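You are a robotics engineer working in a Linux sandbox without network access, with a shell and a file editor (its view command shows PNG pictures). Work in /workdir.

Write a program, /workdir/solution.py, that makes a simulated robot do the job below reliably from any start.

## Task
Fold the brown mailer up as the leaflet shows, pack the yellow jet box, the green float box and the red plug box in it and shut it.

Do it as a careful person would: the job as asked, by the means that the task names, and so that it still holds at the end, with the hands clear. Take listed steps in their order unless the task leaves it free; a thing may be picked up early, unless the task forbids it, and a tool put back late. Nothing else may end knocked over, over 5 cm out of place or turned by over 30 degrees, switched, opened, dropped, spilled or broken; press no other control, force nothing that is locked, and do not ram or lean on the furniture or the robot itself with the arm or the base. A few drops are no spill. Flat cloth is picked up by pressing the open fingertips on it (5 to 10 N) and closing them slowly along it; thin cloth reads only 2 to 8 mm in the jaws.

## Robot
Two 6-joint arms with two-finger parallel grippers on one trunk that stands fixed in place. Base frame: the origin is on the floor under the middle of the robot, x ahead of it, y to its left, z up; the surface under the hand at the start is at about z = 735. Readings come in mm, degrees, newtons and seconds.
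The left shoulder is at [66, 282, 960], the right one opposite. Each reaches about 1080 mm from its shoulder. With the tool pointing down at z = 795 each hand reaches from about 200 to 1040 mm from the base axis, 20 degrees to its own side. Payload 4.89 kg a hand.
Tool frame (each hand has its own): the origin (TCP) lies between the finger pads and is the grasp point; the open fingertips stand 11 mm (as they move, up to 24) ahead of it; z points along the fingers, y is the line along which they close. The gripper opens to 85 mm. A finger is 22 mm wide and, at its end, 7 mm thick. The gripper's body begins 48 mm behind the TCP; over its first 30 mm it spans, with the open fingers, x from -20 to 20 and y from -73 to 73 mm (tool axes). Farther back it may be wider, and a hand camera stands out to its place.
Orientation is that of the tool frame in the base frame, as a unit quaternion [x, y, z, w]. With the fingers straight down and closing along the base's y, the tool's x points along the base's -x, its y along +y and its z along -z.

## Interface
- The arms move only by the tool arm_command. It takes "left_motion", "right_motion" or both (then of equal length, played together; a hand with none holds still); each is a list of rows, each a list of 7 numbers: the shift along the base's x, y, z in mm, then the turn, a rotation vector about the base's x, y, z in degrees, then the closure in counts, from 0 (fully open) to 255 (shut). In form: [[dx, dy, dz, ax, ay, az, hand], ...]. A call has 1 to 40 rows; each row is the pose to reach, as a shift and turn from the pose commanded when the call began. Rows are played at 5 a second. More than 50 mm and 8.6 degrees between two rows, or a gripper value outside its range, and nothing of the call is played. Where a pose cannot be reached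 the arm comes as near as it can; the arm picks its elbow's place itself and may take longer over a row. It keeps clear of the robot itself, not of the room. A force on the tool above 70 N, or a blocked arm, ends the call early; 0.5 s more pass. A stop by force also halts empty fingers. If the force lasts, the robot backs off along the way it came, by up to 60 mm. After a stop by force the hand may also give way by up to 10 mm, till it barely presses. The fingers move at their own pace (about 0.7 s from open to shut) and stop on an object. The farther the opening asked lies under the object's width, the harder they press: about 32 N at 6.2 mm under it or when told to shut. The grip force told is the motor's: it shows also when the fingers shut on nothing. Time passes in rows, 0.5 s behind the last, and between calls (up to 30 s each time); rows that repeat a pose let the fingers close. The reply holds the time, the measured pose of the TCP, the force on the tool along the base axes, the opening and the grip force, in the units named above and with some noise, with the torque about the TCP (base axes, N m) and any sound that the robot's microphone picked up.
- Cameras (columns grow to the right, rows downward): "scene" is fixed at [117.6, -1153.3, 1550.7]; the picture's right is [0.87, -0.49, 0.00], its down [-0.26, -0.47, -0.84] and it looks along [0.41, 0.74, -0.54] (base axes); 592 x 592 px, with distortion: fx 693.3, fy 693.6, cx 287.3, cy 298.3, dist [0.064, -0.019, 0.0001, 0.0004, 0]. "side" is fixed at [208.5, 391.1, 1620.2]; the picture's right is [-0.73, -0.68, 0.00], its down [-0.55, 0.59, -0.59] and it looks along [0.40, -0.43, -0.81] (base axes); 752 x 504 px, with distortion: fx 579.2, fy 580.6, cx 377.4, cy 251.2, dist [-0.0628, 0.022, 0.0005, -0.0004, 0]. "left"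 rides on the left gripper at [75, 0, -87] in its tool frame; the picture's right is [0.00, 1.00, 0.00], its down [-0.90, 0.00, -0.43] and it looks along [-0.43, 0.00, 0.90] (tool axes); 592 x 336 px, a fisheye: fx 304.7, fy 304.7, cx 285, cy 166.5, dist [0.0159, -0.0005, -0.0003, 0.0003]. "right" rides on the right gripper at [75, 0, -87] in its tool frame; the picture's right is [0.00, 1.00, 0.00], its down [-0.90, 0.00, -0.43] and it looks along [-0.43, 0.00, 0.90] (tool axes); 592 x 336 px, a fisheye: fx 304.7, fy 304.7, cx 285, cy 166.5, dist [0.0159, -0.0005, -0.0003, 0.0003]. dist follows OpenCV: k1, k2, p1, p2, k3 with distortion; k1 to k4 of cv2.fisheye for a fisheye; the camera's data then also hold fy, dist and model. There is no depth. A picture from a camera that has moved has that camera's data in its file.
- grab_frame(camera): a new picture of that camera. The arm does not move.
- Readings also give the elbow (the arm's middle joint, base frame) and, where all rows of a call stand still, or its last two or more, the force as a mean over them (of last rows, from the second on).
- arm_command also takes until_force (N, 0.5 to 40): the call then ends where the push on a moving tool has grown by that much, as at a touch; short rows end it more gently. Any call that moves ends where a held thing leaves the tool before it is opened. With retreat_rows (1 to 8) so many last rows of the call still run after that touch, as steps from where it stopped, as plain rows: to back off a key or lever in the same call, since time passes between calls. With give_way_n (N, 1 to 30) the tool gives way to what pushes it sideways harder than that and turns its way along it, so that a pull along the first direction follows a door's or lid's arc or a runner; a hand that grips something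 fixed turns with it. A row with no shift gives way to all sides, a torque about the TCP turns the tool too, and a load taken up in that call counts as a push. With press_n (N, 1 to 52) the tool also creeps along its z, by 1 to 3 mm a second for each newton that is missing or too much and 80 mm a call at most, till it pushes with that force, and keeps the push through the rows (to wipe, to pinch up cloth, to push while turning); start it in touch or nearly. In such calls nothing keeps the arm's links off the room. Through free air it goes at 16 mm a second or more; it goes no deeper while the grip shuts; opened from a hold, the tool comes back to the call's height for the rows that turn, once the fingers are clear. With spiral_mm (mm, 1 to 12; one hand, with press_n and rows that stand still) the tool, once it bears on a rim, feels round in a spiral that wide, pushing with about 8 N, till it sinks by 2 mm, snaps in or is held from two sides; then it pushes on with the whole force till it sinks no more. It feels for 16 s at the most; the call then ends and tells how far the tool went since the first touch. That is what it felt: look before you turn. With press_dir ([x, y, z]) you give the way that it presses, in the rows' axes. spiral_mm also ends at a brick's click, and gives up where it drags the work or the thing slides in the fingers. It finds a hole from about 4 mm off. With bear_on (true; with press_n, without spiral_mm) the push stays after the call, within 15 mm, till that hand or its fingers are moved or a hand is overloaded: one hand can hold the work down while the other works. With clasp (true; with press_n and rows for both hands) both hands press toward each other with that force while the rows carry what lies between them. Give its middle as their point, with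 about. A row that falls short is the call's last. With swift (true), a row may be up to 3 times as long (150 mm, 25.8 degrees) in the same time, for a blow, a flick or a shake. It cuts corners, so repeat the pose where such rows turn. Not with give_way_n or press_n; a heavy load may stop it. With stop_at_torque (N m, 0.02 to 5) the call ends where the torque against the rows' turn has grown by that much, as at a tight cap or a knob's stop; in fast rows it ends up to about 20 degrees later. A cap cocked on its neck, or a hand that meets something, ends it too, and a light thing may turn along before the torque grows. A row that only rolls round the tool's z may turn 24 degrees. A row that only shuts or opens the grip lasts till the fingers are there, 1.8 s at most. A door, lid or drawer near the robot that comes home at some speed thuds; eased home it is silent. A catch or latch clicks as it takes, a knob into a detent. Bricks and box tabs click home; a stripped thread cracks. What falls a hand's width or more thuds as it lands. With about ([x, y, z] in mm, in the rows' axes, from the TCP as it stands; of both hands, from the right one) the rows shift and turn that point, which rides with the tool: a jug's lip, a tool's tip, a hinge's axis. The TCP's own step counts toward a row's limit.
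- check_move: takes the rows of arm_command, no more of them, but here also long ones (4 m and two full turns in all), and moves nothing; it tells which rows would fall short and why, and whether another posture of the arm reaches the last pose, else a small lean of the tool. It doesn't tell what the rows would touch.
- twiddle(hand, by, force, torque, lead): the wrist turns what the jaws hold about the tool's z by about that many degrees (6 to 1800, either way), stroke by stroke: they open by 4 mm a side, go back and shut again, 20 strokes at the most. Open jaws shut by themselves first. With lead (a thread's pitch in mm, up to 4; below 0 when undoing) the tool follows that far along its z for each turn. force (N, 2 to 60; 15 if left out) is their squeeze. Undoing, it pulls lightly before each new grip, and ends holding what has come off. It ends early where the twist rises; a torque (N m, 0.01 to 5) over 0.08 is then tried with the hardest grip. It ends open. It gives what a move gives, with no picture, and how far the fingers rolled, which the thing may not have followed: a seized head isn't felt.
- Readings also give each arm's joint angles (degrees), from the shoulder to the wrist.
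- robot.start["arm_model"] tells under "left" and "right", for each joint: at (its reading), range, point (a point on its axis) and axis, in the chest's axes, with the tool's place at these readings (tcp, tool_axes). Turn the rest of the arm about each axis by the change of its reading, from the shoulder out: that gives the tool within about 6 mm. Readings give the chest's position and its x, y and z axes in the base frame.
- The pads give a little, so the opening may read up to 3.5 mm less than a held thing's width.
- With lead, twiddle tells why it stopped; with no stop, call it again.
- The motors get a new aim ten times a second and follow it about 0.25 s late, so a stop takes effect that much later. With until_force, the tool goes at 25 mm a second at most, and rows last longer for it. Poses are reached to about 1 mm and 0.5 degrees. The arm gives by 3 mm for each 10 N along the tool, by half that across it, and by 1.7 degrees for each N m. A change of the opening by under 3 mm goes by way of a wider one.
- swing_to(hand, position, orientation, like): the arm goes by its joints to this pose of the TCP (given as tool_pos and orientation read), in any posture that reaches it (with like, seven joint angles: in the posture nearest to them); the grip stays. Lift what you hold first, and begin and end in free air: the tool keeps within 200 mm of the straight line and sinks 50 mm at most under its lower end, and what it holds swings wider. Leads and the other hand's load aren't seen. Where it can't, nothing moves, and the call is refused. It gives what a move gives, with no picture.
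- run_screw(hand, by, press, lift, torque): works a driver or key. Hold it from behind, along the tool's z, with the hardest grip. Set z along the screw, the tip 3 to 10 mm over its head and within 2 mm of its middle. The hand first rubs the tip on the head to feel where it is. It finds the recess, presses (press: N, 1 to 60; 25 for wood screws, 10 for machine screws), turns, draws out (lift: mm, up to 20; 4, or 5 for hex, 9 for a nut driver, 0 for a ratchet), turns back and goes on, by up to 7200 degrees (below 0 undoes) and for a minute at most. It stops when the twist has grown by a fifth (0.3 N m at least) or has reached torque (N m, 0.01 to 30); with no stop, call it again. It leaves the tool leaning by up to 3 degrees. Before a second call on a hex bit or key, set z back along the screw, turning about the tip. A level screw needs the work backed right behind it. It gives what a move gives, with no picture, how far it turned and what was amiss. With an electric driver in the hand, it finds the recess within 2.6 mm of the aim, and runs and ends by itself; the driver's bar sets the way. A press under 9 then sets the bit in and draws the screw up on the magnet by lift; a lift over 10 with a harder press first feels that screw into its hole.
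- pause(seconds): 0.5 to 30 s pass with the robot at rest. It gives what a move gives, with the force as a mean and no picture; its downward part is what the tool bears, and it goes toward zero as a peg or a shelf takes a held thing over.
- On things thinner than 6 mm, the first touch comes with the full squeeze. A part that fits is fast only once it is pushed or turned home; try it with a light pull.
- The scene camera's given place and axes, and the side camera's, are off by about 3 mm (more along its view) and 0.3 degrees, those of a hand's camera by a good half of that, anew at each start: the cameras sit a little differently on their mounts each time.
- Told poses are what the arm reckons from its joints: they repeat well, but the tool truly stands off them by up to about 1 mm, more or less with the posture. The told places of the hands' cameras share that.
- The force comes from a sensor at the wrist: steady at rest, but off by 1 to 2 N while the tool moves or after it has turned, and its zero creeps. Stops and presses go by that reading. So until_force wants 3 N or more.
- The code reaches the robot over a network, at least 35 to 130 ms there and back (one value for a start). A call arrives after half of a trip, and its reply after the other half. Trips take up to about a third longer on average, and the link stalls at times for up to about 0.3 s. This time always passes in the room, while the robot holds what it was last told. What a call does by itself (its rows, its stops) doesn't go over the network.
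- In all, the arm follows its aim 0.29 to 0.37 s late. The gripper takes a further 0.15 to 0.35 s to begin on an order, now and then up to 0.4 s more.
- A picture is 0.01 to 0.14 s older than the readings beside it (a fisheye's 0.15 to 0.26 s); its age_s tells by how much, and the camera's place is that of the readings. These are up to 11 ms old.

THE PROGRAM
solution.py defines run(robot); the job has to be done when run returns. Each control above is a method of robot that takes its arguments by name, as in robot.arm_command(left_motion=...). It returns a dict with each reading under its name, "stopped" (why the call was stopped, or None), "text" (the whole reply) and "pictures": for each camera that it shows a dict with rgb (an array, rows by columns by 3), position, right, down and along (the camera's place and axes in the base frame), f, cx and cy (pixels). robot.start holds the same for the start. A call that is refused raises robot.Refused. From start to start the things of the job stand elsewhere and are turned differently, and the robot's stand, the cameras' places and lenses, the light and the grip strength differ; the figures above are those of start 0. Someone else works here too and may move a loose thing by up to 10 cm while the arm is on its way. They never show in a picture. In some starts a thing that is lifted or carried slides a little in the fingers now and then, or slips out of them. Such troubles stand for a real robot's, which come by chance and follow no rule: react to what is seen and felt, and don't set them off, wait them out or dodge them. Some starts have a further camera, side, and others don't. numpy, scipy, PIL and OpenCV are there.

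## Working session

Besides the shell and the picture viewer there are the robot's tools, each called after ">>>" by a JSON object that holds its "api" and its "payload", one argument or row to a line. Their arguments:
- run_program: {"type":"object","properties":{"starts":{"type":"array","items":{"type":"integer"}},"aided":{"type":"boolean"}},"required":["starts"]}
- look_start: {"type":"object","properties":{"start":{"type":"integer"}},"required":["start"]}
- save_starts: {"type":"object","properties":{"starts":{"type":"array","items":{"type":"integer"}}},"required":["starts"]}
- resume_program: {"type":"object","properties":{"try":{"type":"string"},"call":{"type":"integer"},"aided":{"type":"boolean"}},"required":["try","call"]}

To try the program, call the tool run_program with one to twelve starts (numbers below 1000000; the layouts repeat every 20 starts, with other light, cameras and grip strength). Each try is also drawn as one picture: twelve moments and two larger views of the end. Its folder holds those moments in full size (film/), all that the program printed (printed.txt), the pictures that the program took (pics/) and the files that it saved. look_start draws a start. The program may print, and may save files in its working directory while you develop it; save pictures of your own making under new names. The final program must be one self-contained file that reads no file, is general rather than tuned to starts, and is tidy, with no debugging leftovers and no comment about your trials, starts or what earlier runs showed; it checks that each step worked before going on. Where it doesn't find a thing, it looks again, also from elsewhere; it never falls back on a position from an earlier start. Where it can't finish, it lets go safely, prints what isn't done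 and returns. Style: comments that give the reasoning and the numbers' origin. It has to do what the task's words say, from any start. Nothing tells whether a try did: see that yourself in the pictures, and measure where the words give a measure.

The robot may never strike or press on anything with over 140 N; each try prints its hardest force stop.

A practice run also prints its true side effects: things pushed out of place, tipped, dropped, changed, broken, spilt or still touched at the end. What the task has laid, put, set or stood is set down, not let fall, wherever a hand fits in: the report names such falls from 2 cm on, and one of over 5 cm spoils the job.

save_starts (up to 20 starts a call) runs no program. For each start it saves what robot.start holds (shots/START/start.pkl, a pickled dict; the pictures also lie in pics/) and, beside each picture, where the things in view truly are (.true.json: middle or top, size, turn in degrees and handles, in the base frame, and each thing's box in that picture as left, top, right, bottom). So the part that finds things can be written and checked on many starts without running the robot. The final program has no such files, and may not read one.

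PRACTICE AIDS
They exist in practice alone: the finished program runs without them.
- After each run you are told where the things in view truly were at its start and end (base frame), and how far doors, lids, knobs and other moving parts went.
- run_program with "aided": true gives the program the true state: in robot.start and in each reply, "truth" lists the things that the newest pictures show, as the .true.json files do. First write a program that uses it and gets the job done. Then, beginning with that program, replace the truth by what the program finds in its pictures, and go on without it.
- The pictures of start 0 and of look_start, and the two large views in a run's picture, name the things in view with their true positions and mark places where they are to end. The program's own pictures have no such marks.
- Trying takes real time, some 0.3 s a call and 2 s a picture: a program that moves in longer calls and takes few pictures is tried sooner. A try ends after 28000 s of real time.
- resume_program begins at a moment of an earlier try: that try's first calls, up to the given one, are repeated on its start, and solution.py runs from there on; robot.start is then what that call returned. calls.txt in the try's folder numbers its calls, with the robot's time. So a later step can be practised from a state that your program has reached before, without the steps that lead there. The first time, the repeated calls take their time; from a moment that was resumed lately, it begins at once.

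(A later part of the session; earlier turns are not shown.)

```bash
cd /workdir && cat src/1_core.py
```

```text
"""Fold the brown mailer, pack the three small boxes in it and shut it.

The order is the leaflet's: back and front wall up, the four ears in, the side walls
up and rolled over till their tabs click, then (once packed) wings, tuck and lid.
One hand always holds the card while the other folds, because the blank weighs far
less than its creases push back. A hinged model of the blank is fitted to the hand
cameras' pictures before each step, to aim it, and after it, to check it.

Units are mm, degrees and N. The mailer's own frame has its origin on the table under
the middle of its base: u points to the lid, v to the left, w up. Waypoints are given
in that frame. Those that touch the card follow from the blank's dimensions and the
swing of its panels; those between leave room for the gripper, whose shut fingertips
are 22 x 14 mm and whose body, 48 mm behind the TCP, is 40 x 146 mm.
"""
import re
from collections import namedtuple
from contextlib import suppress
from functools import partial
from itertools import takewhile

import cv2
import numpy as np
from scipy import ndimage
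from scipy.spatial.transform import Rotation

LEFT, RIGHT = HANDS = 'left', 'right'
SIGN = {LEFT: 1, RIGHT: -1}
OTHER = {LEFT: RIGHT, RIGHT: LEFT}
U, V, W = np.eye(3)
TABLE_Z = 735.0     # from the robot's description
OPEN = 85.0


class Setback(Exception):
    """A step did not work out; the message says what was seen or felt."""


# ---------------------------------------------------------------- geometry

def sin(degrees):
    return np.sin(np.radians(degrees))


def cos(degrees):
    return np.cos(np.radians(degrees))


def wrap(degrees, period=360):
    """The equivalent angle that is nearest to zero."""
    return (degrees + period / 2) % period - period / 2


def turn(axis, degrees):
    return Rotation.from_rotvec(np.asarray(axis, float) * degrees, degrees=True).as_matrix()


def turn_between(start, end):
    return Rotation.from_matrix(end @ start.T).as_rotvec(degrees=True)


def tool(side=0, fwd=0, yaw=0):
    """Tool axes: fingers down and closing along v, turned by yaw, the wrist then leaning
    to the left by side and toward the robot by fwd."""
    return turn(V, -fwd) @ turn(U, -side) @ turn(W, yaw) @ np.diag([-1.0, 1.0, -1.0])


def tip_ahead(gap):
    """How far the fingertips stand ahead of the TCP: they swing on 57.5 mm links, from
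    11 mm when open to 24 mm when shut."""
    return np.sqrt(57.5 ** 2 - (gap / 2 - 5.6) ** 2) - 33.2


def tip_reach(axes, direction):
    """How far the corner of the shut fingertips (22 x 14 mm) stands out in a direction."""
    return 11 * abs(direction @ axes[:, 0]) + 7 * abs(direction @ axes[:, 1])


# The blank, measured in rectified hand-camera pictures. It hinges about its mid-plane.
CARD = 3.0
HALF = CARD / 2
BASE_U, BASE_V, WALL, LID, TUCK = 54.0, 88.2, 65.0, 104.5, 58.8
EAR_V, WING_V, RIDGE_V = 85.2, 77.3, 156.6      # creases of ears and wings, middle of a wall top
RIM = 68.0                                      # height of the folded walls
Panel = namedtuple('Panel', 'parent hinge axis outline')


def blank_panels():
    """The flat blank's panels, parents first; a positive angle folds toward the shut box."""
    def both_sides(points):
        return points + [(u, -v) for u, v in reversed(points)]

    panels = {
        'base': Panel(None, None, None, both_sides([(-54, 88.2), (54, 88.2)])),
        'front': Panel('base', (-54, 0), V, both_sides(
            [(-54, 85.2), (-119.2, 85.2), (-119.2, 10.5), (-110, 5)])),
        'back': Panel('base', (54, 0), -V, both_sides([(54, 85.2), (119, 85.2)])),
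        'lid': Panel('back', (119, 0), -V, both_sides([(119, 77.3), (223.5, 77.3)])),
        'tuck': Panel('lid', (223.5, 0), -V, both_sides(
            [(223.5, 72.5), (258, 72.5), (275, 65), (282.3, 48)]))}
    ear = [(57.3, 85.2), (117, 85.2), (115.5, 110), (101.4, 134.7), (61, 134.7), (57.3, 131)]
    wing = [(122, 77.3), (217, 77.3), (197.5, 133), (166, 133), (150, 122), (136, 110),
            (129, 99.5), (124, 89)]
    for side, s in SIGN.items():
        for name, parent, outline in (
                ('front ear', 'front', [(-u, v) for u, v in ear]),
                ('back ear', 'back', ear),
                ('wing', 'lid', wing),
                ('outer', 'base', [(-55.3, 88.2), (55.3, 88.2), (55.3, 153.2), (-55.3, 153.2)]),
                ('top', f'{side} outer', [(-51, 153.2), (51, 153.2), (51, 160), (-51, 160)]),
                ('inner', f'{side} top', [(-51, 160), (51, 160), (48, 223), (38.5, 223), (38.5, 226),
                                          (18.5, 226), (18.5, 223), (-18.5, 223), (-18.5, 226),
                                          (-38.5, 226), (-38.5, 223), (-48, 223)])):
            panels[f'{side} {name}'] = Panel(parent, (0, s * outline[0][1]), s * U,
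                                             [(u, s * v) for u, v in outline])
    return panels


def along_outline(outline, step):
    """Points about `step` apart round a polygon, and the direction of the edge at each."""
    corners = np.c_[outline, np.zeros(len(outline))]
    points, directions = [], []
    for a, b in zip(corners, np.roll(corners, -1, axis=0)):
        length = np.linalg.norm(b - a)
        count = int(np.ceil(length / step))
        points += list(np.linspace(a, b, count, endpoint=False))
        directions += [(b - a) / length] * count
    return np.array(points), np.array(directions)


PANELS = blank_panels()
CREASES = list(PANELS)[1:]      # each is named after the panel that hangs on it
EDGES = {name: along_outline(panel.outline, 6) for name, panel in PANELS.items()}
EDGE_PANEL = np.concatenate([[name] * len(points) for name, (points, _) in EDGES.items()])


def to_base(state, points):
    """Mailer frame to base frame. A state holds x, y, yaw and each crease's angle."""
    return np.asarray(points, float) @ turn(W, state['yaw']).T + [state['x'], state['y'], TABLE_Z]


def card_edges(state):
    """For every edge point of the folded model, in the base frame: where it is on the outer
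    face, where on the inner face, and the edge's direction."""
    placed, rows = {}, []
    for name, panel in PANELS.items():
        if panel.parent is None:
            axes, origin = turn(W, state['yaw']), to_base(state, [0, 0, 0])
        else:
            axes, origin = placed[panel.parent]
            fold, hinge = turn(panel.axis, state.get(name, 0)), np.array([*panel.hinge, HALF])
            axes, origin = axes @ fold, origin + axes @ (hinge - fold @ hinge)
        placed[name] = axes, origin
        points, directions = EDGES[name]
        outer = points @ axes.T + origin
        rows.append([outer, outer + CARD * axes[:, 2], directions @ axes.T])
    return np.concatenate(rows, axis=1)


# ---------------------------------------------------------------- motion

# A TCP pose with the fingers' opening; pace, if given, caps the mm per row on the way to it.
Pose = namedtuple('Pose', 'place axes gap pace', defaults=[None])


class Arms:
    """Plays paths of absolute poses and keeps track of the pose last commanded."""

    def __init__(self, robot):
        self.robot = robot
        self.reply = robot.start
        self.aim = {hand: self.measured(hand) for hand in HANDS}
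        self.clicks = 0

    def measured(self, hand):
        return Pose(np.array(self.reply[f'{hand}_tool_pos'], float),
                    Rotation.from_quat(self.reply[f'{hand}_orientation']).as_matrix(),
                    min(self.reply[f'{hand}_opening'], OPEN))

    def held_back(self, hand):
        """How far the tool stands off its aim. The arm gives about 0.4 mm per N, and unlike
        the force sensor this has no zero that drifts."""
        return self.measured(hand).place - self.aim[hand].place

    def settle(self, hand):
        """In free air a hand is within 1 mm of its aim; else track of the aim was lost in a stop."""
        if np.linalg.norm(self.held_back(hand)) > 1.2:
            self.aim[hand] = self.measured(hand)._replace(gap=self.aim[hand].gap)

    def _rows(self, paths, pace, swing):
        """Cuts the paths into rows, so that both hands pass their n-th poses together."""
        rows = {hand: [self.aim[hand]] for hand in paths}
        for index in range(max(map(len, paths.values()))):
            legs = {hand: (rows[hand][-1], path[min(index, len(path) - 1)])
                    for hand, path in paths.items()}
            count = max(max(np.linalg.norm(b.place - a.place) / (b.pace or pace),
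                            np.linalg.norm(turn_between(a.axes, b.axes)) / swing, 1)
                        for a, b in legs.values())
            for hand, (a, b) in legs.items():
                spin = turn_between(a.axes, b.axes)
                rows[hand] += [Pose(a.place + part * (b.place - a.place), turn(spin, part) @ a.axes, b.gap)
                               for part in np.linspace(0, 1, int(np.ceil(count)) + 1)[1:]]
        return {hand: hand_rows[1:] for hand, hand_rows in rows.items()}

    def _send(self, rows, options):
        """Plays the rows in one call and returns how many of them are done with. A row that is
        out of reach ends the call, and that hand's aim becomes the pose it got to."""
        motions = {f'{hand}_motion': [np.r_[row.place - self.aim[hand].place,
                                            turn_between(self.aim[hand].axes, row.axes),
                                            255 * (1 - np.clip(row.gap / OPEN, 0, 1))].tolist()
                                      for row in hand_rows] for hand, hand_rows in rows.items()}
        try:
            self.reply = self.robot.arm_command(**motions, **options)
        except self.robot.Refused as refusal:
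            raise Setback(f'a move was refused ({refusal})') from refusal
        text = self.reply['text']
        self.clicks += sum(line.count('click') for line in text.splitlines() if line.startswith('heard'))
        short = dict(re.findall(r'(left|right) hand out of reach.*?(\d+)', text))
        played = min(map(int, short.values()), default=max(map(len, rows.values())))
        self.aim.update({hand: hand_rows[played - 1] for hand, hand_rows in rows.items()})
        for hand in HANDS if self.reply['stopped'] else short:
            self.aim[hand] = self.measured(hand)._replace(gap=self.aim[hand].gap)
        return played

    def move(self, paths, pace=40, swing=8, dwell=0, laden=False, **options):
        """Runs {hand: pose or poses} at no more than pace mm and swing degrees a row, then stays
        for dwell rows; the robot allows 50 mm, 8.6 degrees and 40 rows a call. With until_force it
        returns whether it touched. Any other stop is a Setback, as is losing a load when laden."""
        rows = self._rows({hand: path if isinstance(path, list) else [path]
                           for hand, path in paths.items()}, pace, swing)
        rows = {hand: hand_rows + hand_rows[-1:] * dwell for hand, hand_rows in rows.items()}
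        for _ in range(25):
            before = dict(self.aim)
            done = self._send({hand: hand_rows[:40] for hand, hand_rows in rows.items()}, options)
            stop = self.reply['stopped'] or ''
            if 'left the tool' in stop and not laden:
                # Card that gives way between the fingers is reported so too. Go on from the nearest
                # row (a radian counting as 200 mm) and restore the holding hand's press.
                count = max(map(len, rows.values()))
                rows = {hand: rows.get(hand, [before[hand]] * count) for hand in HANDS}
                done = np.argmin(np.sum([[np.linalg.norm(row.place - self.aim[hand].place)
                                          + 200 * np.linalg.norm(row.axes - self.aim[hand].axes)
                                          for row in rows[hand][:40]] for hand in HANDS], axis=0))
            elif 'force' in stop and 'until_force' in options:
                return True
            elif stop:
                raise Setback(stop)
            rows = {hand: hand_rows[done:] for hand, hand_rows in rows.items()}
            if not any(rows.values()):
                return False
            rows = self._rows(rows, 45, 8.3)
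        raise Setback('a move kept being cut short')

    def pinch(self, hand):
        """Shuts the fingers where they are and returns what they then measure."""
        self.move({hand: self.aim[hand]._replace(gap=0)})
        return self.measured(hand).gap
```

>>> {"api": "run_program", "payload": {
  "starts": [4000,4001,4003,4004,4006,4007,4009,4010,4011,4012,4013,4015]
}}

```text
start 4000: the program ran to its end; ended at 641 s after 301 calls; force stops 0; side effects: none; picture: runs/055_start4000/film.png
truly, at the start (base frame, mm): brown mailer middle [636.0, -62.0, 736.0], turned -79.0 degrees; yellow jet box middle [610.0, 318.0, 743.0], turned 139.0 degrees; brown mailer inside top [640.0, -62.0, 738.0], turned -79.0 degrees; green float box middle [765.0, 219.0, 747.0], turned -18.0 degrees; red plug box middle [721.0, -391.0, 746.0], turned 62.0 degrees; brown mailer right inner wall middle [671.0, -251.0, 736.0], turned to 0.0 degrees (shut 90.0, open 0.0); brown mailer right wall top middle [664.0, -217.0, 736.0], turned to 0.0 degrees (shut 90.0, open 0.0); brown mailer right front ear middle [572.0, -185.0, 736.0], turned to -0.0 degrees (shut 90.0, open 0.0); brown mailer left inner wall middle [601.0, 127.0, 736.0], turned to 0.0 degrees (shut 90.0, open 0.0); brown mailer right outer wall middle [658.0, -181.0, 736.0], turned to -0.0 degrees (shut 90.0, open 0.0); brown mailer left wall top middle [607.0, 92.0, 736.0], turned to 0.0 degrees (shut 90.0, open 0.0); brown mailer right back ear middle [739.0, -154.0, 736.0], turned to 0.0 degrees (shut 90.0, open 0.0); brown mailer left front ear middle [532.0, 29.0, 736.0], turned to -0.0 degrees (shut 90.0, open 0.0); brown mailer left outer wall middle [614.0, 57.0, 736.0],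 turned to -0.0 degrees (shut 90.0, open 0.0); brown mailer front wall middle [551.0, -78.0, 736.0], turned to 0.0 degrees (shut 90.0, open 0.0); brown mailer left back ear middle [700.0, 60.0, 736.0], turned to 0.0 degrees (shut 90.0, open 0.0)
truly, at the end (base frame, mm): brown mailer middle [610.0, 91.0, 736.0], turned -85.0 degrees; yellow jet box middle [612.0, 110.0, 746.0], turned -175.0 degrees; brown mailer inside top [614.0, 91.0, 738.0], turned -85.0 degrees; green float box middle [612.0, 120.0, 767.0], turned 5.0 degrees; red plug box middle [616.0, 60.0, 749.0], turned 5.0 degrees; brown mailer left wall top middle [603.0, 175.0, 801.0], turned to 93.4 degrees (shut 90.0, open 0.0); brown mailer right wall top middle [617.0, 6.0, 801.0], turned to 92.0 degrees (shut 90.0, open 0.0); brown mailer left outer wall middle [603.0, 179.0, 769.0], turned to 89.6 degrees (shut 90.0, open 0.0); brown mailer right outer wall middle [617.0, 2.0, 769.0], turned to 89.6 degrees (shut 90.0, open 0.0); brown mailer left lid wing middle [606.0, 167.0, 775.0], turned to 90.8 degrees (shut 90.0, open 0.0); brown mailer right lid wing middle [619.0, 14.0, 775.0], turned to 90.7 degrees (shut 90.0, open 0.0); brown mailer right front ear middle [587.0, 3.0, 768.0], turned to 89.5 degrees (shut 90.0, open 0.0); brown mailer left front ear middle [573.0, 173.0, 768.0], turned to 89.5 degrees (shut 90.0, open 0.0); brown mailer right inner wall middle [617.0, 9.0, 769.0], turned to 87.3 degrees (shut 90.0, open 0.0); brown mailer left inner wall middle [603.0, 172.0, 769.0], turned to 86.0 degrees (shut 90.0, open 0.0); brown mailer left back ear middle [633.0, 178.0, 768.0], turned to 89.5 degrees (shut 90.0, open 0.0)
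truly, parts that move: brown mailer right inner wall turns from 90 (shut) to 0 (open) degrees: 0 at the start, 0 to 109.6 on the way, 87.3 at the end; brown mailer right wall top turns from 90 (shut) to 0 (open) degrees: 0 at the start, -0.8 to 93.2 on the way, 92 at the end; brown mailer right front ear turns from 90 (shut) to 0 (open) degrees: -0 at the start, -66.5 to 160.3 on the way, 89.5 at the end; brown mailer left inner wall turns from 90 (shut) to 0 (open) degrees: 0 at the start, 0 to 103 on the way, 86 at the end; brown mailer right outer wall turns from 90 (shut) to 0 (open) degrees: -0 at the start, -0 to 90.4 on the way, 89.6 at the end; brown mailer left wall top turns from 90 (shut) to 0 (open) degrees: 0 at the start, -0.8 to 94.5 on the way, 93.4 at the end; brown mailer right back ear turns from 90 (shut) to 0 (open) degrees: 0 at the start, -69.6 to 154.5 on the way, 89.5 at the end; brown mailer left front ear turns from 90 (shut) to 0 (open) degrees: -0 at the start, -66.5 to 159.7 on the way, 89.5 at the end
The mailer is folded, packed and shut.

start 4001: the program ran to its end; ended at 576 s after 295 calls; force stops 0; side effects: none; picture: runs/055_start4001/film.png
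truly, at the start (base frame, mm): brown mailer middle [734.0, 43.0, 736.0], turned -101.0 degrees; yellow jet box middle [776.0, 414.0, 743.0], turned 51.0 degrees; brown mailer inside top [738.0, 42.0, 738.0], turned -101.0 degrees; green float box middle [585.0, 206.0, 747.0], turned 27.0 degrees; red plug box middle [745.0, -287.0, 746.0], turned 130.0 degrees; brown mailer right inner wall middle [697.0, -146.0, 736.0], turned to 0.0 degrees (shut 90.0, open 0.0); brown mailer left front ear middle [672.0, 166.0, 736.0], turned to -0.0 degrees (shut 90.0, open 0.0); brown mailer right wall top middle [704.0, -111.0, 736.0], turned to 0.0 degrees (shut 90.0, open 0.0); brown mailer right front ear middle [630.0, -47.0, 736.0], turned to -0.0 degrees (shut 90.0, open 0.0); brown mailer left inner wall middle [771.0, 231.0, 736.0], turned to 0.0 degrees (shut 90.0, open 0.0); brown mailer right outer wall middle [711.0, -76.0, 736.0], turned to -0.0 degrees (shut 90.0, open 0.0); brown mailer left wall top middle [764.0, 197.0, 736.0], turned to 0.0 degrees (shut 90.0, open 0.0); brown mailer left outer wall middle [757.0, 162.0, 736.0], turned to -0.0 degrees (shut 90.0, open 0.0); brown mailer right back ear middle [797.0, -80.0, 736.0], turned to 0.0 degrees (shut 90.0, open 0.0); brown mailer front wall middle [649.0, 60.0, 736.0], turned to 0.0 degrees (shut 90.0, open 0.0); brown mailer left back ear middle [839.0, 133.0, 736.0], turned to 0.0 degrees (shut 90.0, open 0.0)
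truly, at the end (base frame, mm): brown mailer middle [605.0, 85.0, 736.0], turned -91.0 degrees; brown mailer inside top [609.0, 85.0, 738.0], turned -91.0 degrees; green float box middle [608.0, 113.0, 767.0], turned -1.0 degrees; red plug box middle [609.0, 55.0, 749.0], turned 180.0 degrees; brown mailer right wall top middle [604.0, -1.0, 801.0], turned to 92.9 degrees (shut 90.0, open 0.0); brown mailer left wall top middle [606.0, 170.0, 801.0], turned to 92.4 degrees (shut 90.0, open 0.0); brown mailer right outer wall middle [604.0, -4.0, 769.0], turned to 89.6 degrees (shut 90.0, open 0.0); brown mailer left outer wall middle [606.0, 173.0, 769.0], turned to 89.6 degrees (shut 90.0, open 0.0); brown mailer right lid wing middle [606.0, 8.0, 775.0], turned to 90.1 degrees (shut 90.0, open 0.0); brown mailer left lid wing middle [607.0, 162.0, 775.0], turned to 90.1 degrees (shut 90.0, open 0.0); brown mailer right front ear middle [574.0, 0.0, 768.0], turned to 89.5 degrees (shut 90.0, open 0.0); brown mailer right inner wall middle [604.0, 3.0, 769.0], turned to 86.5 degrees (shut 90.0, open 0.0); brown mailer left front ear middle [575.0, 170.0, 768.0], turned to 89.5 degrees (shut 90.0, open 0.0); brown mailer left inner wall middle [606.0, 166.0, 769.0], turned to 87.0 degrees (shut 90.0, open 0.0); brown mailer right back ear middle [634.0, -1.0, 767.0], turned to 89.5 degrees (shut 90.0, open 0.0); brown mailer left back ear middle [635.0, 169.0, 767.0], turned to 89.5 degrees (shut 90.0, open 0.0)
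truly, parts that move: brown mailer right inner wall turns from 90 (shut) to 0 (open) degrees: 0 at the start, 0 to 102.2 on the way, 86.5 at the end; brown mailer left front ear turns from 90 (shut) to 0 (open) degrees: -0 at the start, -68.1 to 159 on the way, 89.5 at the end; brown mailer right wall top turns from 90 (shut) to 0 (open) degrees: 0 at the start, -0.8 to 93.4 on the way, 92.9 at the end; brown mailer right front ear turns from 90 (shut) to 0 (open) degrees: -0 at the start, -68.1 to 159.3 on the way, 89.5 at the end; brown mailer left inner wall turns from 90 (shut) to 0 (open) degrees: 0 at the start, 0 to 109.3 on the way, 87 at the end; brown mailer right outer wall turns from 90 (shut) to 0 (open) degrees: -0 at the start, -0 to 90.4 on the way, 89.6 at the end; brown mailer left wall top turns from 90 (shut) to 0 (open) degrees: 0 at the start, -0.8 to 95.5 on the way, 92.4 at the end; brown mailer left outer wall turns from 90 (shut) to 0 (open) degrees: -0 at the start, -0 to 90.4 on the way, 89.6 at the end
The mailer is folded, packed and shut.

start 4003: the program ran to its end; ended at 614 s after 298 calls; force stops 0; side effects: none; picture: runs/055_start4003/film.png
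truly, at the start (base frame, mm): brown mailer middle [539.0, -72.0, 736.0], turned -78.0 degrees; yellow jet box middle [602.0, 192.0, 743.0], turned 32.0 degrees; brown mailer inside top [543.0, -71.0, 738.0], turned -78.0 degrees; green float box middle [760.0, 122.0, 747.0], turned 25.0 degrees; red plug box middle [495.0, -365.0, 746.0], turned -92.0 degrees; brown mailer left inner wall middle [499.0, 116.0, 736.0], turned to 0.0 degrees (shut 90.0, open 0.0); brown mailer left wall top middle [506.0, 82.0, 736.0], turned to 0.0 degrees (shut 90.0, open 0.0); brown mailer left outer wall middle [514.0, 47.0, 736.0], turned to -0.0 degrees (shut 90.0, open 0.0); brown mailer left back ear middle [600.0, 53.0, 736.0], turned to 0.0 degrees (shut 90.0, open 0.0); brown mailer left lid wing middle [686.0, 63.0, 736.0], turned to 0.0 degrees (shut 90.0, open 0.0); brown mailer left front ear middle [433.0, 17.0, 736.0], turned to -0.0 degrees (shut 90.0, open 0.0); brown mailer back wall middle [624.0, -53.0, 736.0], turned to -0.0 degrees (shut 90.0, open 0.0); brown mailer right front ear middle [479.0, -196.0, 736.0], turned to -0.0 degrees (shut 90.0, open 0.0); brown mailer right wall top middle [572.0, -225.0, 736.0], turned to 0.0 degrees (shut 90.0, open 0.0); brown mailer right inner wall middle [579.0, -259.0, 736.0], turned to 0.0 degrees (shut 90.0, open 0.0); brown mailer right outer wall middle [565.0, -190.0, 736.0], turned to -0.0 degrees (shut 90.0, open 0.0)
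truly, at the end (base frame, mm): brown mailer middle [526.0, -14.0, 736.0], turned -87.0 degrees; yellow jet box middle [529.0, 6.0, 746.0], turned 3.0 degrees; brown mailer inside top [530.0, -14.0, 738.0], turned -87.0 degrees; green float box middle [529.0, 15.0, 767.0], turned 3.0 degrees; red plug box middle [530.0, -44.0, 749.0], turned -177.0 degrees; brown mailer left wall top middle [522.0, 71.0, 801.0], turned to 92.9 degrees (shut 90.0, open 0.0); brown mailer right wall top middle [530.0, -99.0, 801.0], turned to 91.5 degrees (shut 90.0, open 0.0); brown mailer left outer wall middle [522.0, 75.0, 769.0], turned to 89.6 degrees (shut 90.0, open 0.0); brown mailer left lid wing middle [525.0, 63.0, 775.0], turned to 90.5 degrees (shut 90.0, open 0.0); brown mailer right outer wall middle [530.0, -102.0, 769.0], turned to 89.6 degrees (shut 90.0, open 0.0); brown mailer left front ear middle [492.0, 70.0, 768.0], turned to 89.5 degrees (shut 90.0, open 0.0); brown mailer left inner wall middle [522.0, 67.0, 769.0], turned to 86.4 degrees (shut 90.0, open 0.0); brown mailer right lid wing middle [532.0, -90.0, 775.0], turned to 90.5 degrees (shut 90.0, open 0.0); brown mailer left back ear middle [552.0, 73.0, 768.0], turned to 89.5 degrees (shut 90.0, open 0.0); brown mailer right inner wall middle [530.0, -95.0, 769.0], turned to 87.8 degrees (shut 90.0, open 0.0); brown mailer right front ear middle [500.0, -100.0, 768.0], turned to 89.5 degrees (shut 90.0, open 0.0)
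truly, parts that move: brown mailer left inner wall turns from 90 (shut) to 0 (open) degrees: 0 at the start, 0 to 131.7 on the way, 86.4 at the end; brown mailer left wall top turns from 90 (shut) to 0 (open) degrees: 0 at the start, 0 to 93.9 on the way, 92.9 at the end; brown mailer left outer wall turns from 90 (shut) to 0 (open) degrees: -0 at the start, -0 to 90.4 on the way, 89.6 at the end; brown mailer left back ear turns from 90 (shut) to 0 (open) degrees: 0 at the start, -73.3 to 157.1 on the way, 89.5 at the end; brown mailer left lid wing turns from 90 (shut) to 0 (open) degrees: 0 at the start, 0 to 160 on the way, 90.5 at the end; brown mailer left front ear turns from 90 (shut) to 0 (open) degrees: -0 at the start, -73.1 to 158.1 on the way, 89.5 at the end; brown mailer back wall turns from 90 (shut) to 0 (open) degrees: -0 at the start, -0 to 161.5 on the way, 89.8 at the end; brown mailer right front ear turns from 90 (shut) to 0 (open) degrees: -0 at the start, -73.1 to 160.6 on the way, 89.5 at the end
Could not lay the blank ready: the yellow jet box slipped out of the fingers
The mailer is folded, packed and shut.

start 4004: the program ran to its end; ended at 644 s after 341 calls; force stops 0; side effects: float box broken; picture: runs/055_start4004/film.png
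truly, at the start (base frame, mm): brown mailer middle [562.0, -25.0, 736.0], turned -94.0 degrees; yellow jet box middle [810.0, 238.0, 743.0], turned -166.0 degrees; brown mailer inside top [566.0, -26.0, 738.0], turned -94.0 degrees; green float box middle [646.0, 343.0, 747.0], turned 105.0 degrees; red plug box middle [647.0, -239.0, 746.0], turned 112.0 degrees; brown mailer left inner wall middle [576.0, 166.0, 736.0], turned to 0.0 degrees (shut 90.0, open 0.0); brown mailer right outer wall middle [553.0, -146.0, 736.0], turned to -0.0 degrees (shut 90.0, open 0.0); brown mailer left wall top middle [573.0, 131.0, 736.0], turned to 0.0 degrees (shut 90.0, open 0.0); brown mailer right wall top middle [550.0, -182.0, 736.0], turned to 0.0 degrees (shut 90.0, open 0.0); brown mailer left back ear middle [655.0, 77.0, 736.0], turned to 0.0 degrees (shut 90.0, open 0.0); brown mailer left lid wing middle [740.0, 63.0, 736.0], turned to 0.0 degrees (shut 90.0, open 0.0); brown mailer right inner wall middle [547.0, -217.0, 736.0], turned to 0.0 degrees (shut 90.0, open 0.0); brown mailer right front ear middle [469.0, -127.0, 736.0], turned to -0.0 degrees (shut 90.0, open 0.0); brown mailer right back ear middle [638.0, -140.0, 736.0], turned to 0.0 degrees (shut 90.0, open 0.0); brown mailer left outer wall middle [571.0, 95.0, 736.0], turned to -0.0 degrees (shut 90.0, open 0.0); brown mailer front wall middle [476.0, -19.0, 736.0], turned to -0.0 degrees (shut 90.0, open 0.0)
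truly, at the end (base frame, mm): brown mailer middle [565.0, 47.0, 736.0], turned -89.0 degrees; yellow jet box middle [568.0, 66.0, 746.0], turned -178.0 degrees; brown mailer inside top [569.0, 47.0, 738.0], turned -89.0 degrees; green float box middle [738.0, 294.0, 747.0], turned -178.0 degrees; red plug box middle [696.0, -280.0, 746.0], turned -180.0 degrees; brown mailer left lid wing middle [626.0, 150.0, 854.0], turned to 0.3 degrees (shut 90.0, open 0.0); brown mailer right lid wing middle [631.0, -52.0, 854.0], turned to 0.1 degrees (shut 90.0, open 0.0); brown mailer tuck flap middle [629.0, 49.0, 934.0], turned to 10.5 degrees (shut 90.0, open 0.0); brown mailer right wall top middle [567.0, -38.0, 801.0], turned to 92.4 degrees (shut 90.0, open 0.0); brown mailer left wall top middle [562.0, 132.0, 801.0], turned to 93.5 degrees (shut 90.0, open 0.0); brown mailer lid middle [628.0, 49.0, 854.0], turned to 0.6 degrees (shut 90.0, open 0.0); brown mailer right outer wall middle [567.0, -41.0, 769.0], turned to 89.6 degrees (shut 90.0, open 0.0); brown mailer left outer wall middle [562.0, 136.0, 769.0], turned to 89.6 degrees (shut 90.0, open 0.0); brown mailer right front ear middle [537.0, -39.0, 768.0], turned to 89.5 degrees (shut 90.0, open 0.0); brown mailer right inner wall middle [567.0, -34.0, 769.0], turned to 87.0 degrees (shut 90.0, open 0.0); brown mailer left inner wall middle [563.0, 129.0, 769.0], turned to 85.9 degrees (shut 90.0, open 0.0)
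truly, parts that move: brown mailer left inner wall turns from 90 (shut) to 0 (open) degrees: 0 at the start, 0 to 108.3 on the way, 85.9 at the end; brown mailer right outer wall turns from 90 (shut) to 0 (open) degrees: -0 at the start, -0 to 90.4 on the way, 89.6 at the end; brown mailer left wall top turns from 90 (shut) to 0 (open) degrees: 0 at the start, -0.8 to 94.3 on the way, 93.5 at the end; brown mailer right wall top turns from 90 (shut) to 0 (open) degrees: 0 at the start, -0.9 to 92.5 on the way, 92.4 at the end; brown mailer left back ear turns from 90 (shut) to 0 (open) degrees: 0 at the start, -71.1 to 152.6 on the way, 89.4 at the end; brown mailer left lid wing turns from 90 (shut) to 0 (open) degrees: 0 at the start, 0 to 0.4 on the way, 0.3 at the end; brown mailer right inner wall turns from 90 (shut) to 0 (open) degrees: 0 at the start, 0 to 109.2 on the way, 87 at the end; brown mailer right front ear turns from 90 (shut) to 0 (open) degrees: -0 at the start, -72.3 to 159.4 on the way, 89.5 at the end
Could not pack the green float box: the fingers measure 45.2 mm, not the green float box
Could not pack the green float box: the fingers measure 44.8 mm, not the green float box
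Could not pack the green float box: the fingers measure 44.8 mm, not the green float box
Could not pack the green float box: the fingers measure 44.8 mm, not the green float box
Could not pack the green float box: the fingers measure 44.8 mm, not the green float box
Could not pack the green float box: the fingers measure 44.8 mm, not the green float box
Not done: pack the green float box, pack the red plug box, fold the right wing, fold the left wing, fold the tuck, shut the lid

start 4006: the program ran to its end; ended at 579 s after 273 calls; force stops 0; side effects: none; picture: runs/055_start4006/film.png
truly, at the start (base frame, mm): brown mailer middle [528.0, -129.0, 736.0], turned -84.0 degrees; yellow jet box middle [597.0, 257.0, 743.0], turned -41.0 degrees; brown mailer inside top [532.0, -129.0, 738.0], turned -84.0 degrees; green float box middle [685.0, 161.0, 747.0], turned -88.0 degrees; red plug box middle [443.0, -527.0, 746.0], turned -32.0 degrees; brown mailer right inner wall middle [548.0, -320.0, 736.0], turned to 0.0 degrees (shut 90.0, open 0.0); mailer leaflet middle [735.0, -465.0, 868.0], turned -85.0 degrees; brown mailer right wall top middle [544.0, -285.0, 736.0], turned to 0.0 degrees (shut 90.0, open 0.0); brown mailer right outer wall middle [541.0, -250.0, 736.0], turned to -0.0 degrees (shut 90.0, open 0.0); brown mailer left inner wall middle [508.0, 62.0, 736.0], turned to 0.0 degrees (shut 90.0, open 0.0); brown mailer right back ear middle [624.0, -228.0, 736.0], turned to 0.0 degrees (shut 90.0, open 0.0); brown mailer right front ear middle [455.0, -246.0, 736.0], turned to -0.0 degrees (shut 90.0, open 0.0); brown mailer left wall top middle [511.0, 27.0, 736.0], turned to 0.0 degrees (shut 90.0, open 0.0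); brown mailer left outer wall middle [515.0, -9.0, 736.0], turned to -0.0 degrees (shut 90.0, open 0.0); brown mailer left back ear middle [601.0, -12.0, 736.0], turned to 0.0 degrees (shut 90.0, open 0.0); brown mailer right lid wing middle [709.0, -211.0, 736.0], turned to 0.0 degrees (shut 90.0, open 0.0)
truly, at the end (base frame, mm): brown mailer middle [484.0, -42.0, 736.0], turned -88.0 degrees; yellow jet box middle [487.0, -22.0, 746.0], turned 2.0 degrees; brown mailer inside top [488.0, -41.0, 738.0], turned -88.0 degrees; green float box middle [486.0, -12.0, 767.0], turned 3.0 degrees; red plug box middle [489.0, -72.0, 749.0], turned 2.0 degrees; brown mailer left wall top middle [481.0, 44.0, 801.0], turned to 92.6 degrees (shut 90.0, open 0.0); brown mailer right wall top middle [488.0, -127.0, 801.0], turned to 92.8 degrees (shut 90.0, open 0.0); brown mailer left outer wall middle [481.0, 47.0, 769.0], turned to 89.6 degrees (shut 90.0, open 0.0); brown mailer left lid wing middle [484.0, 35.0, 775.0], turned to 90.0 degrees (shut 90.0, open 0.0); brown mailer right outer wall middle [488.0, -130.0, 769.0], turned to 89.6 degrees (shut 90.0, open 0.0); brown mailer left front ear middle [451.0, 42.0, 768.0], turned to 89.5 degrees (shut 90.0, open 0.0); brown mailer left inner wall middle [482.0, 40.0, 769.0], turned to 86.8 degrees (shut 90.0, open 0.0); brown mailer right lid wing middle [490.0, -118.0, 775.0], turned to 92.2 degrees (shut 90.0, open 0.0); brown mailer right front ear middle [457.0, -128.0, 768.0], turned to 89.5 degrees (shut 90.0, open 0.0); brown mailer right inner wall middle [487.0, -123.0, 769.0], turned to 86.6 degrees (shut 90.0, open 0.0); brown mailer left back ear middle [512.0, 45.0, 768.0], turned to 89.5 degrees (shut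 90.0, open 0.0)
truly, parts that move: brown mailer right inner wall turns from 90 (shut) to 0 (open) degrees: 0 at the start, 0 to 110.1 on the way, 86.6 at the end; brown mailer right wall top turns from 90 (shut) to 0 (open) degrees: 0 at the start, -1 to 93.6 on the way, 92.8 at the end; brown mailer right outer wall turns from 90 (shut) to 0 (open) degrees: -0 at the start, -0 to 90.4 on the way, 89.6 at the end; brown mailer left inner wall turns from 90 (shut) to 0 (open) degrees: 0 at the start, 0 to 135.6 on the way, 86.8 at the end; brown mailer right back ear turns from 90 (shut) to 0 (open) degrees: 0 at the start, -70.5 to 156.5 on the way, 89.5 at the end; brown mailer right front ear turns from 90 (shut) to 0 (open) degrees: -0 at the start, -74.1 to 157.8 on the way, 89.5 at the end; brown mailer left wall top turns from 90 (shut) to 0 (open) degrees: 0 at the start, 0 to 92.8 on the way, 92.6 at the end; brown mailer left outer wall turns from 90 (shut) to 0 (open) degrees: -0 at the start, -0 to 90.4 on the way, 89.6 at the end
The mailer is folded, packed and shut.

start 4007: the program ran to its end; ended at 820 s after 398 calls; force stops 0; side effects: none; picture: runs/055_start4007/film.png
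truly, at the start (base frame, mm): brown mailer middle [640.0, -17.0, 736.0], turned 141.0 degrees; yellow jet box middle [795.0, 95.0, 743.0], turned -68.0 degrees; brown mailer inside top [638.0, -20.0, 738.0], turned 141.0 degrees; green float box middle [558.0, 214.0, 747.0], turned -176.0 degrees; red plug box middle [554.0, -410.0, 746.0], turned -62.0 degrees; brown mailer left lid wing middle [611.0, -214.0, 736.0], turned to 0.0 degrees (shut 90.0, open 0.0); brown mailer left back ear middle [671.0, -152.0, 736.0], turned to 0.0 degrees (shut 90.0, open 0.0); brown mailer lid middle [533.0, -151.0, 736.0], turned to -0.0 degrees (shut 90.0, open 0.0); brown mailer tuck flap middle [482.0, -214.0, 736.0], turned to -0.0 degrees (shut 90.0, open 0.0); brown mailer back wall middle [586.0, -85.0, 736.0], turned to -0.0 degrees (shut 90.0, open 0.0); brown mailer left outer wall middle [734.0, -93.0, 736.0], turned to -0.0 degrees (shut 90.0, open 0.0); brown mailer left wall top middle [762.0, -116.0, 736.0], turned to 0.0 degrees (shut 90.0, open 0.0); brown mailer left inner wall middle [790.0, -138.0, 736.0], turned to 0.0 degrees (shut 90.0, open 0.0); brown mailer right front ear middle [609.0, 117.0, 736.0], turned to -0.0 degrees (shut 90.0, open 0.0); brown mailer right lid wing middle [454.0, -87.0, 736.0], turned to 0.0 degrees (shut 90.0, open 0.0); brown mailer right inner wall middle [490.0, 103.0, 736.0], turned to 0.0 degrees (shut 90.0, open 0.0)
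truly, at the end (base frame, mm): brown mailer middle [519.0, -10.0, 736.0], turned -95.0 degrees; yellow jet box middle [524.0, 12.0, 746.0], turned -5.0 degrees; brown mailer inside top [523.0, -10.0, 738.0], turned -95.0 degrees; green float box middle [524.0, 21.0, 767.0], turned 175.0 degrees; red plug box middle [520.0, -41.0, 749.0], turned -5.0 degrees; brown mailer left wall top middle [526.0, 75.0, 801.0], turned to 93.0 degrees (shut 90.0, open 0.0); brown mailer right wall top middle [512.0, -95.0, 801.0], turned to 92.5 degrees (shut 90.0, open 0.0); brown mailer left outer wall middle [526.0, 78.0, 769.0], turned to 89.6 degrees (shut 90.0, open 0.0); brown mailer right outer wall middle [512.0, -98.0, 769.0], turned to 89.6 degrees (shut 90.0, open 0.0); brown mailer left lid wing middle [528.0, 66.0, 775.0], turned to 90.6 degrees (shut 90.0, open 0.0); brown mailer right lid wing middle [516.0, -87.0, 775.0], turned to 90.8 degrees (shut 90.0, open 0.0); brown mailer left inner wall middle [526.0, 71.0, 769.0], turned to 86.4 degrees (shut 90.0, open 0.0); brown mailer left front ear middle [496.0, 77.0, 768.0], turned to 89.5 degrees (shut 90.0, open 0.0); brown mailer right front ear middle [482.0, -93.0, 768.0], turned to 89.5 degrees (shut 90.0, open 0.0); brown mailer right inner wall middle [513.0, -91.0, 769.0], turned to 86.8 degrees (shut 90.0, open 0.0); brown mailer left back ear middle [556.0, 72.0, 768.0], turned to 89.5 degrees (shut 90.0, open 0.0)
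truly, parts that move: brown mailer left lid wing turns from 90 (shut) to 0 (open) degrees: 0 at the start, -0.1 to 160.1 on the way, 90.6 at the end; brown mailer left back ear turns from 90 (shut) to 0 (open) degrees: 0 at the start, -73.4 to 155.7 on the way, 89.5 at the end; brown mailer lid turns from 90 (shut) to 0 (open) degrees: -0 at the start, -44.4 to 92.8 on the way, 92.7 at the end; brown mailer tuck flap turns from 90 (shut) to 0 (open) degrees: -0 at the start, -10 to 120.7 on the way, 86.8 at the end; brown mailer back wall turns from 90 (shut) to 0 (open) degrees: -0 at the start, -0 to 161.5 on the way, 89.8 at the end; brown mailer left outer wall turns from 90 (shut) to 0 (open) degrees: -0 at the start, -0 to 90.4 on the way, 89.6 at the end; brown mailer left wall top turns from 90 (shut) to 0 (open) degrees: 0 at the start, 0 to 93.2 on the way, 93 at the end; brown mailer left inner wall turns from 90 (shut) to 0 (open) degrees: 0 at the start, 0 to 131.4 on the way, 86.4 at the end
Could not lay the blank ready: stopped in row 8 (left hand): the held thing left the tool; the commanded pose is now the measured one
The mailer is folded, packed and shut.

start 4009: the program ran to its end; ended at 758 s after 351 calls; force stops 0; side effects: none; picture: runs/055_start4009/film.png
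truly, at the start (base frame, mm): brown mailer middle [748.0, 53.0, 736.0], turned 130.0 degrees; yellow jet box middle [554.0, 302.0, 743.0], turned 82.0 degrees; brown mailer inside top [745.0, 50.0, 738.0], turned 130.0 degrees; green float box middle [672.0, 425.0, 747.0], turned -128.0 degrees; red plug box middle [562.0, -338.0, 746.0], turned 147.0 degrees; brown mailer tuck flap middle [553.0, -108.0, 736.0], turned to -0.0 degrees (shut 90.0, open 0.0); brown mailer left lid wing middle [680.0, -134.0, 736.0], turned to 0.0 degrees (shut 90.0, open 0.0); brown mailer lid middle [616.0, -57.0, 736.0], turned to -0.0 degrees (shut 90.0, open 0.0); brown mailer left back ear middle [752.0, -85.0, 736.0], turned to 0.0 degrees (shut 90.0, open 0.0); brown mailer back wall middle [681.0, -3.0, 736.0], turned to -0.0 degrees (shut 90.0, open 0.0); brown mailer right lid wing middle [551.0, 21.0, 736.0], turned to 0.0 degrees (shut 90.0, open 0.0); brown mailer right inner wall middle [625.0, 201.0, 736.0], turned to 0.0 degrees (shut 90.0, open 0.0); brown mailer right wall top middle [648.0, 173.0, 736.0], turned to 0.0 degrees (shut 90.0, open 0.0); brown mailer right back ear middle [613.0, 82.0, 736.0], turned to 0.0 degrees (shut 90.0, open 0.0); brown mailer left outer wall middle [825.0, -41.0, 736.0], turned to -0.0 degrees (shut 90.0, open 0.0); brown mailer left wall top middle [848.0, -68.0, 736.0], turned to 0.0 degrees (shut 90.0, open 0.0)
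truly, at the end (base frame, mm): brown mailer middle [565.0, 49.0, 736.0], turned -95.0 degrees; red plug box middle [566.0, 18.0, 749.0], turned 175.0 degrees; brown mailer left wall top middle [572.0, 134.0, 801.0], turned to 92.9 degrees (shut 90.0, open 0.0); brown mailer right wall top middle [558.0, -35.0, 801.0], turned to 93.1 degrees (shut 90.0, open 0.0); brown mailer left outer wall middle [572.0, 138.0, 769.0], turned to 89.6 degrees (shut 90.0, open 0.0); brown mailer left lid wing middle [573.0, 126.0, 775.0], turned to 91.0 degrees (shut 90.0, open 0.0); brown mailer right outer wall middle [557.0, -39.0, 769.0], turned to 89.6 degrees (shut 90.0, open 0.0); brown mailer left front ear middle [541.0, 137.0, 768.0], turned to 89.5 degrees (shut 90.0, open 0.0); brown mailer left inner wall middle [571.0, 131.0, 769.0], turned to 86.5 degrees (shut 90.0, open 0.0); brown mailer right lid wing middle [560.0, -27.0, 775.0], turned to 90.7 degrees (shut 90.0, open 0.0); brown mailer right inner wall middle [558.0, -32.0, 769.0], turned to 86.2 degrees (shut 90.0, open 0.0); brown mailer left back ear middle [601.0, 132.0, 767.0], turned to 89.5 degrees (shut 90.0, open 0.0); brown mailer lid middle [566.0, 49.0, 799.0], turned to 92.0 degrees (shut 90.0, open 0.0); brown mailer tuck flap middle [514.0, 54.0, 768.0], turned to 87.6 degrees (shut 90.0, open 0.0); brown mailer front wall middle [510.0, 54.0, 769.0], turned to 89.5 degrees (shut 90.0, open 0.0); brown mailer back wall middle [618.0, 45.0, 769.0], turned to 90.6 degrees (shut 90.0, open 0.0)
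truly, parts that move: brown mailer tuck flap turns from 90 (shut) to 0 (open) degrees: -0 at the start, -10.4 to 117.4 on the way, 87.6 at the end; brown mailer left lid wing turns from 90 (shut) to 0 (open) degrees: 0 at the start, 0 to 160.6 on the way, 91 at the end; brown mailer lid turns from 90 (shut) to 0 (open) degrees: -0 at the start, -41.1 to 92 on the way, 92 at the end; brown mailer left back ear turns from 90 (shut) to 0 (open) degrees: 0 at the start, -70.6 to 155.5 on the way, 89.5 at the end; brown mailer back wall turns from 90 (shut) to 0 (open) degrees: -0 at the start, -0 to 160.9 on the way, 90.6 at the end; brown mailer right lid wing turns from 90 (shut) to 0 (open) degrees: 0 at the start, 0 to 160.3 on the way, 90.7 at the end; brown mailer right inner wall turns from 90 (shut) to 0 (open) degrees: 0 at the start, 0 to 102.6 on the way, 86.2 at the end; brown mailer right wall top turns from 90 (shut) to 0 (open) degrees: 0 at the start, -0.8 to 94.2 on the way, 93.1 at the end
The mailer is folded, packed and shut.

start 4010: the program ran to its end; ended at 624 s after 312 calls; force stops 0; side effects: none; picture: runs/055_start4010/film.png
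truly, at the start (base frame, mm): brown mailer middle [555.0, -82.0, 736.0], turned -70.0 degrees; yellow jet box middle [544.0, 219.0, 743.0], turned 162.0 degrees; brown mailer inside top [559.0, -81.0, 738.0], turned -70.0 degrees; green float box middle [644.0, 203.0, 747.0], turned 26.0 degrees; red plug box middle [492.0, -338.0, 746.0], turned 139.0 degrees; brown mailer right inner wall middle [620.0, -263.0, 736.0], turned to 0.0 degrees (shut 90.0, open 0.0); brown mailer right wall top middle [608.0, -230.0, 736.0], turned to 0.0 degrees (shut 90.0, open 0.0); brown mailer right outer wall middle [596.0, -196.0, 736.0], turned to -0.0 degrees (shut 90.0, open 0.0); brown mailer left lid wing middle [682.0, 71.0, 736.0], turned to 0.0 degrees (shut 90.0, open 0.0); brown mailer right front ear middle [512.0, -213.0, 736.0], turned to -0.0 degrees (shut 90.0, open 0.0); brown mailer left back ear middle [598.0, 49.0, 736.0], turned to 0.0 degrees (shut 90.0, open 0.0); brown mailer left inner wall middle [490.0, 99.0, 736.0], turned to 0.0 degrees (shut 90.0, open 0.0); brown mailer right back ear middle [672.0, -155.0, 736.0], turned to 0.0 degrees (shut 90.0, open 0.0); brown mailer left wall top middle [502.0, 66.0, 736.0], turned to 0.0 degrees (shut 90.0, open 0.0); brown mailer left outer wall middle [514.0, 32.0, 736.0], turned to -0.0 degrees (shut 90.0, open 0.0); mailer leaflet middle [836.0, -442.0, 868.0], turned -87.0 degrees
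truly, at the end (base frame, mm): brown mailer middle [520.0, -10.0, 736.0], turned -90.0 degrees; brown mailer inside top [524.0, -10.0, 738.0], turned -90.0 degrees; red plug box middle [525.0, -41.0, 749.0], turned 180.0 degrees; brown mailer left wall top middle [521.0, 76.0, 801.0], turned to 92.5 degrees (shut 90.0, open 0.0); brown mailer right wall top middle [520.0, -95.0, 801.0], turned to 91.0 degrees (shut 90.0, open 0.0); brown mailer left outer wall middle [521.0, 79.0, 769.0], turned to 89.6 degrees (shut 90.0, open 0.0); brown mailer left lid wing middle [525.0, 67.0, 775.0], turned to 90.5 degrees (shut 90.0, open 0.0); brown mailer right outer wall middle [520.0, -98.0, 769.0], turned to 89.6 degrees (shut 90.0, open 0.0); brown mailer left front ear middle [490.0, 75.0, 768.0], turned to 89.5 degrees (shut 90.0, open 0.0); brown mailer left inner wall middle [521.0, 72.0, 769.0], turned to 86.9 degrees (shut 90.0, open 0.0); brown mailer right lid wing middle [525.0, -86.0, 775.0], turned to 90.6 degrees (shut 90.0, open 0.0); brown mailer right front ear middle [490.0, -95.0, 768.0], turned to 89.5 degrees (shut 90.0, open 0.0); brown mailer right inner wall middle [520.0, -91.0, 769.0], turned to 88.4 degrees (shut 90.0, open 0.0); brown mailer left back ear middle [552.0, 75.0, 768.0], turned to 89.5 degrees (shut 90.0, open 0.0); brown mailer right back ear middle [551.0, -95.0, 768.0], turned to 89.5 degrees (shut 90.0, open 0.0); brown mailer lid middle [524.0, -10.0, 799.0], turned to 94.0 degrees (shut 90.0, open 0.0)
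truly, parts that move: brown mailer right inner wall turns from 90 (shut) to 0 (open) degrees: 0 at the start, 0 to 109.7 on the way, 88.4 at the end; brown mailer right wall top turns from 90 (shut) to 0 (open) degrees: 0 at the start, -0.9 to 91.2 on the way, 91 at the end; brown mailer right outer wall turns from 90 (shut) to 0 (open) degrees: -0 at the start, -0 to 90.4 on the way, 89.6 at the end; brown mailer left lid wing turns from 90 (shut) to 0 (open) degrees: 0 at the start, 0 to 159.9 on the way, 90.5 at the end; brown mailer right front ear turns from 90 (shut) to 0 (open) degrees: -0 at the start, -74.2 to 159.6 on the way, 89.5 at the end; brown mailer left back ear turns from 90 (shut) to 0 (open) degrees: 0 at the start, -71.8 to 153.9 on the way, 89.5 at the end; brown mailer left inner wall turns from 90 (shut) to 0 (open) degrees: 0 at the start, 0 to 129.9 on the way, 86.9 at the end; brown mailer right back ear turns from 90 (shut) to 0 (open) degrees: 0 at the start, -71.8 to 153.8 on the way, 89.5 at the end
The mailer is folded, packed and shut.

start 4011: the program ran to its end; ended at 610 s after 311 calls; force stops 0; side effects: none; picture: runs/055_start4011/film.png
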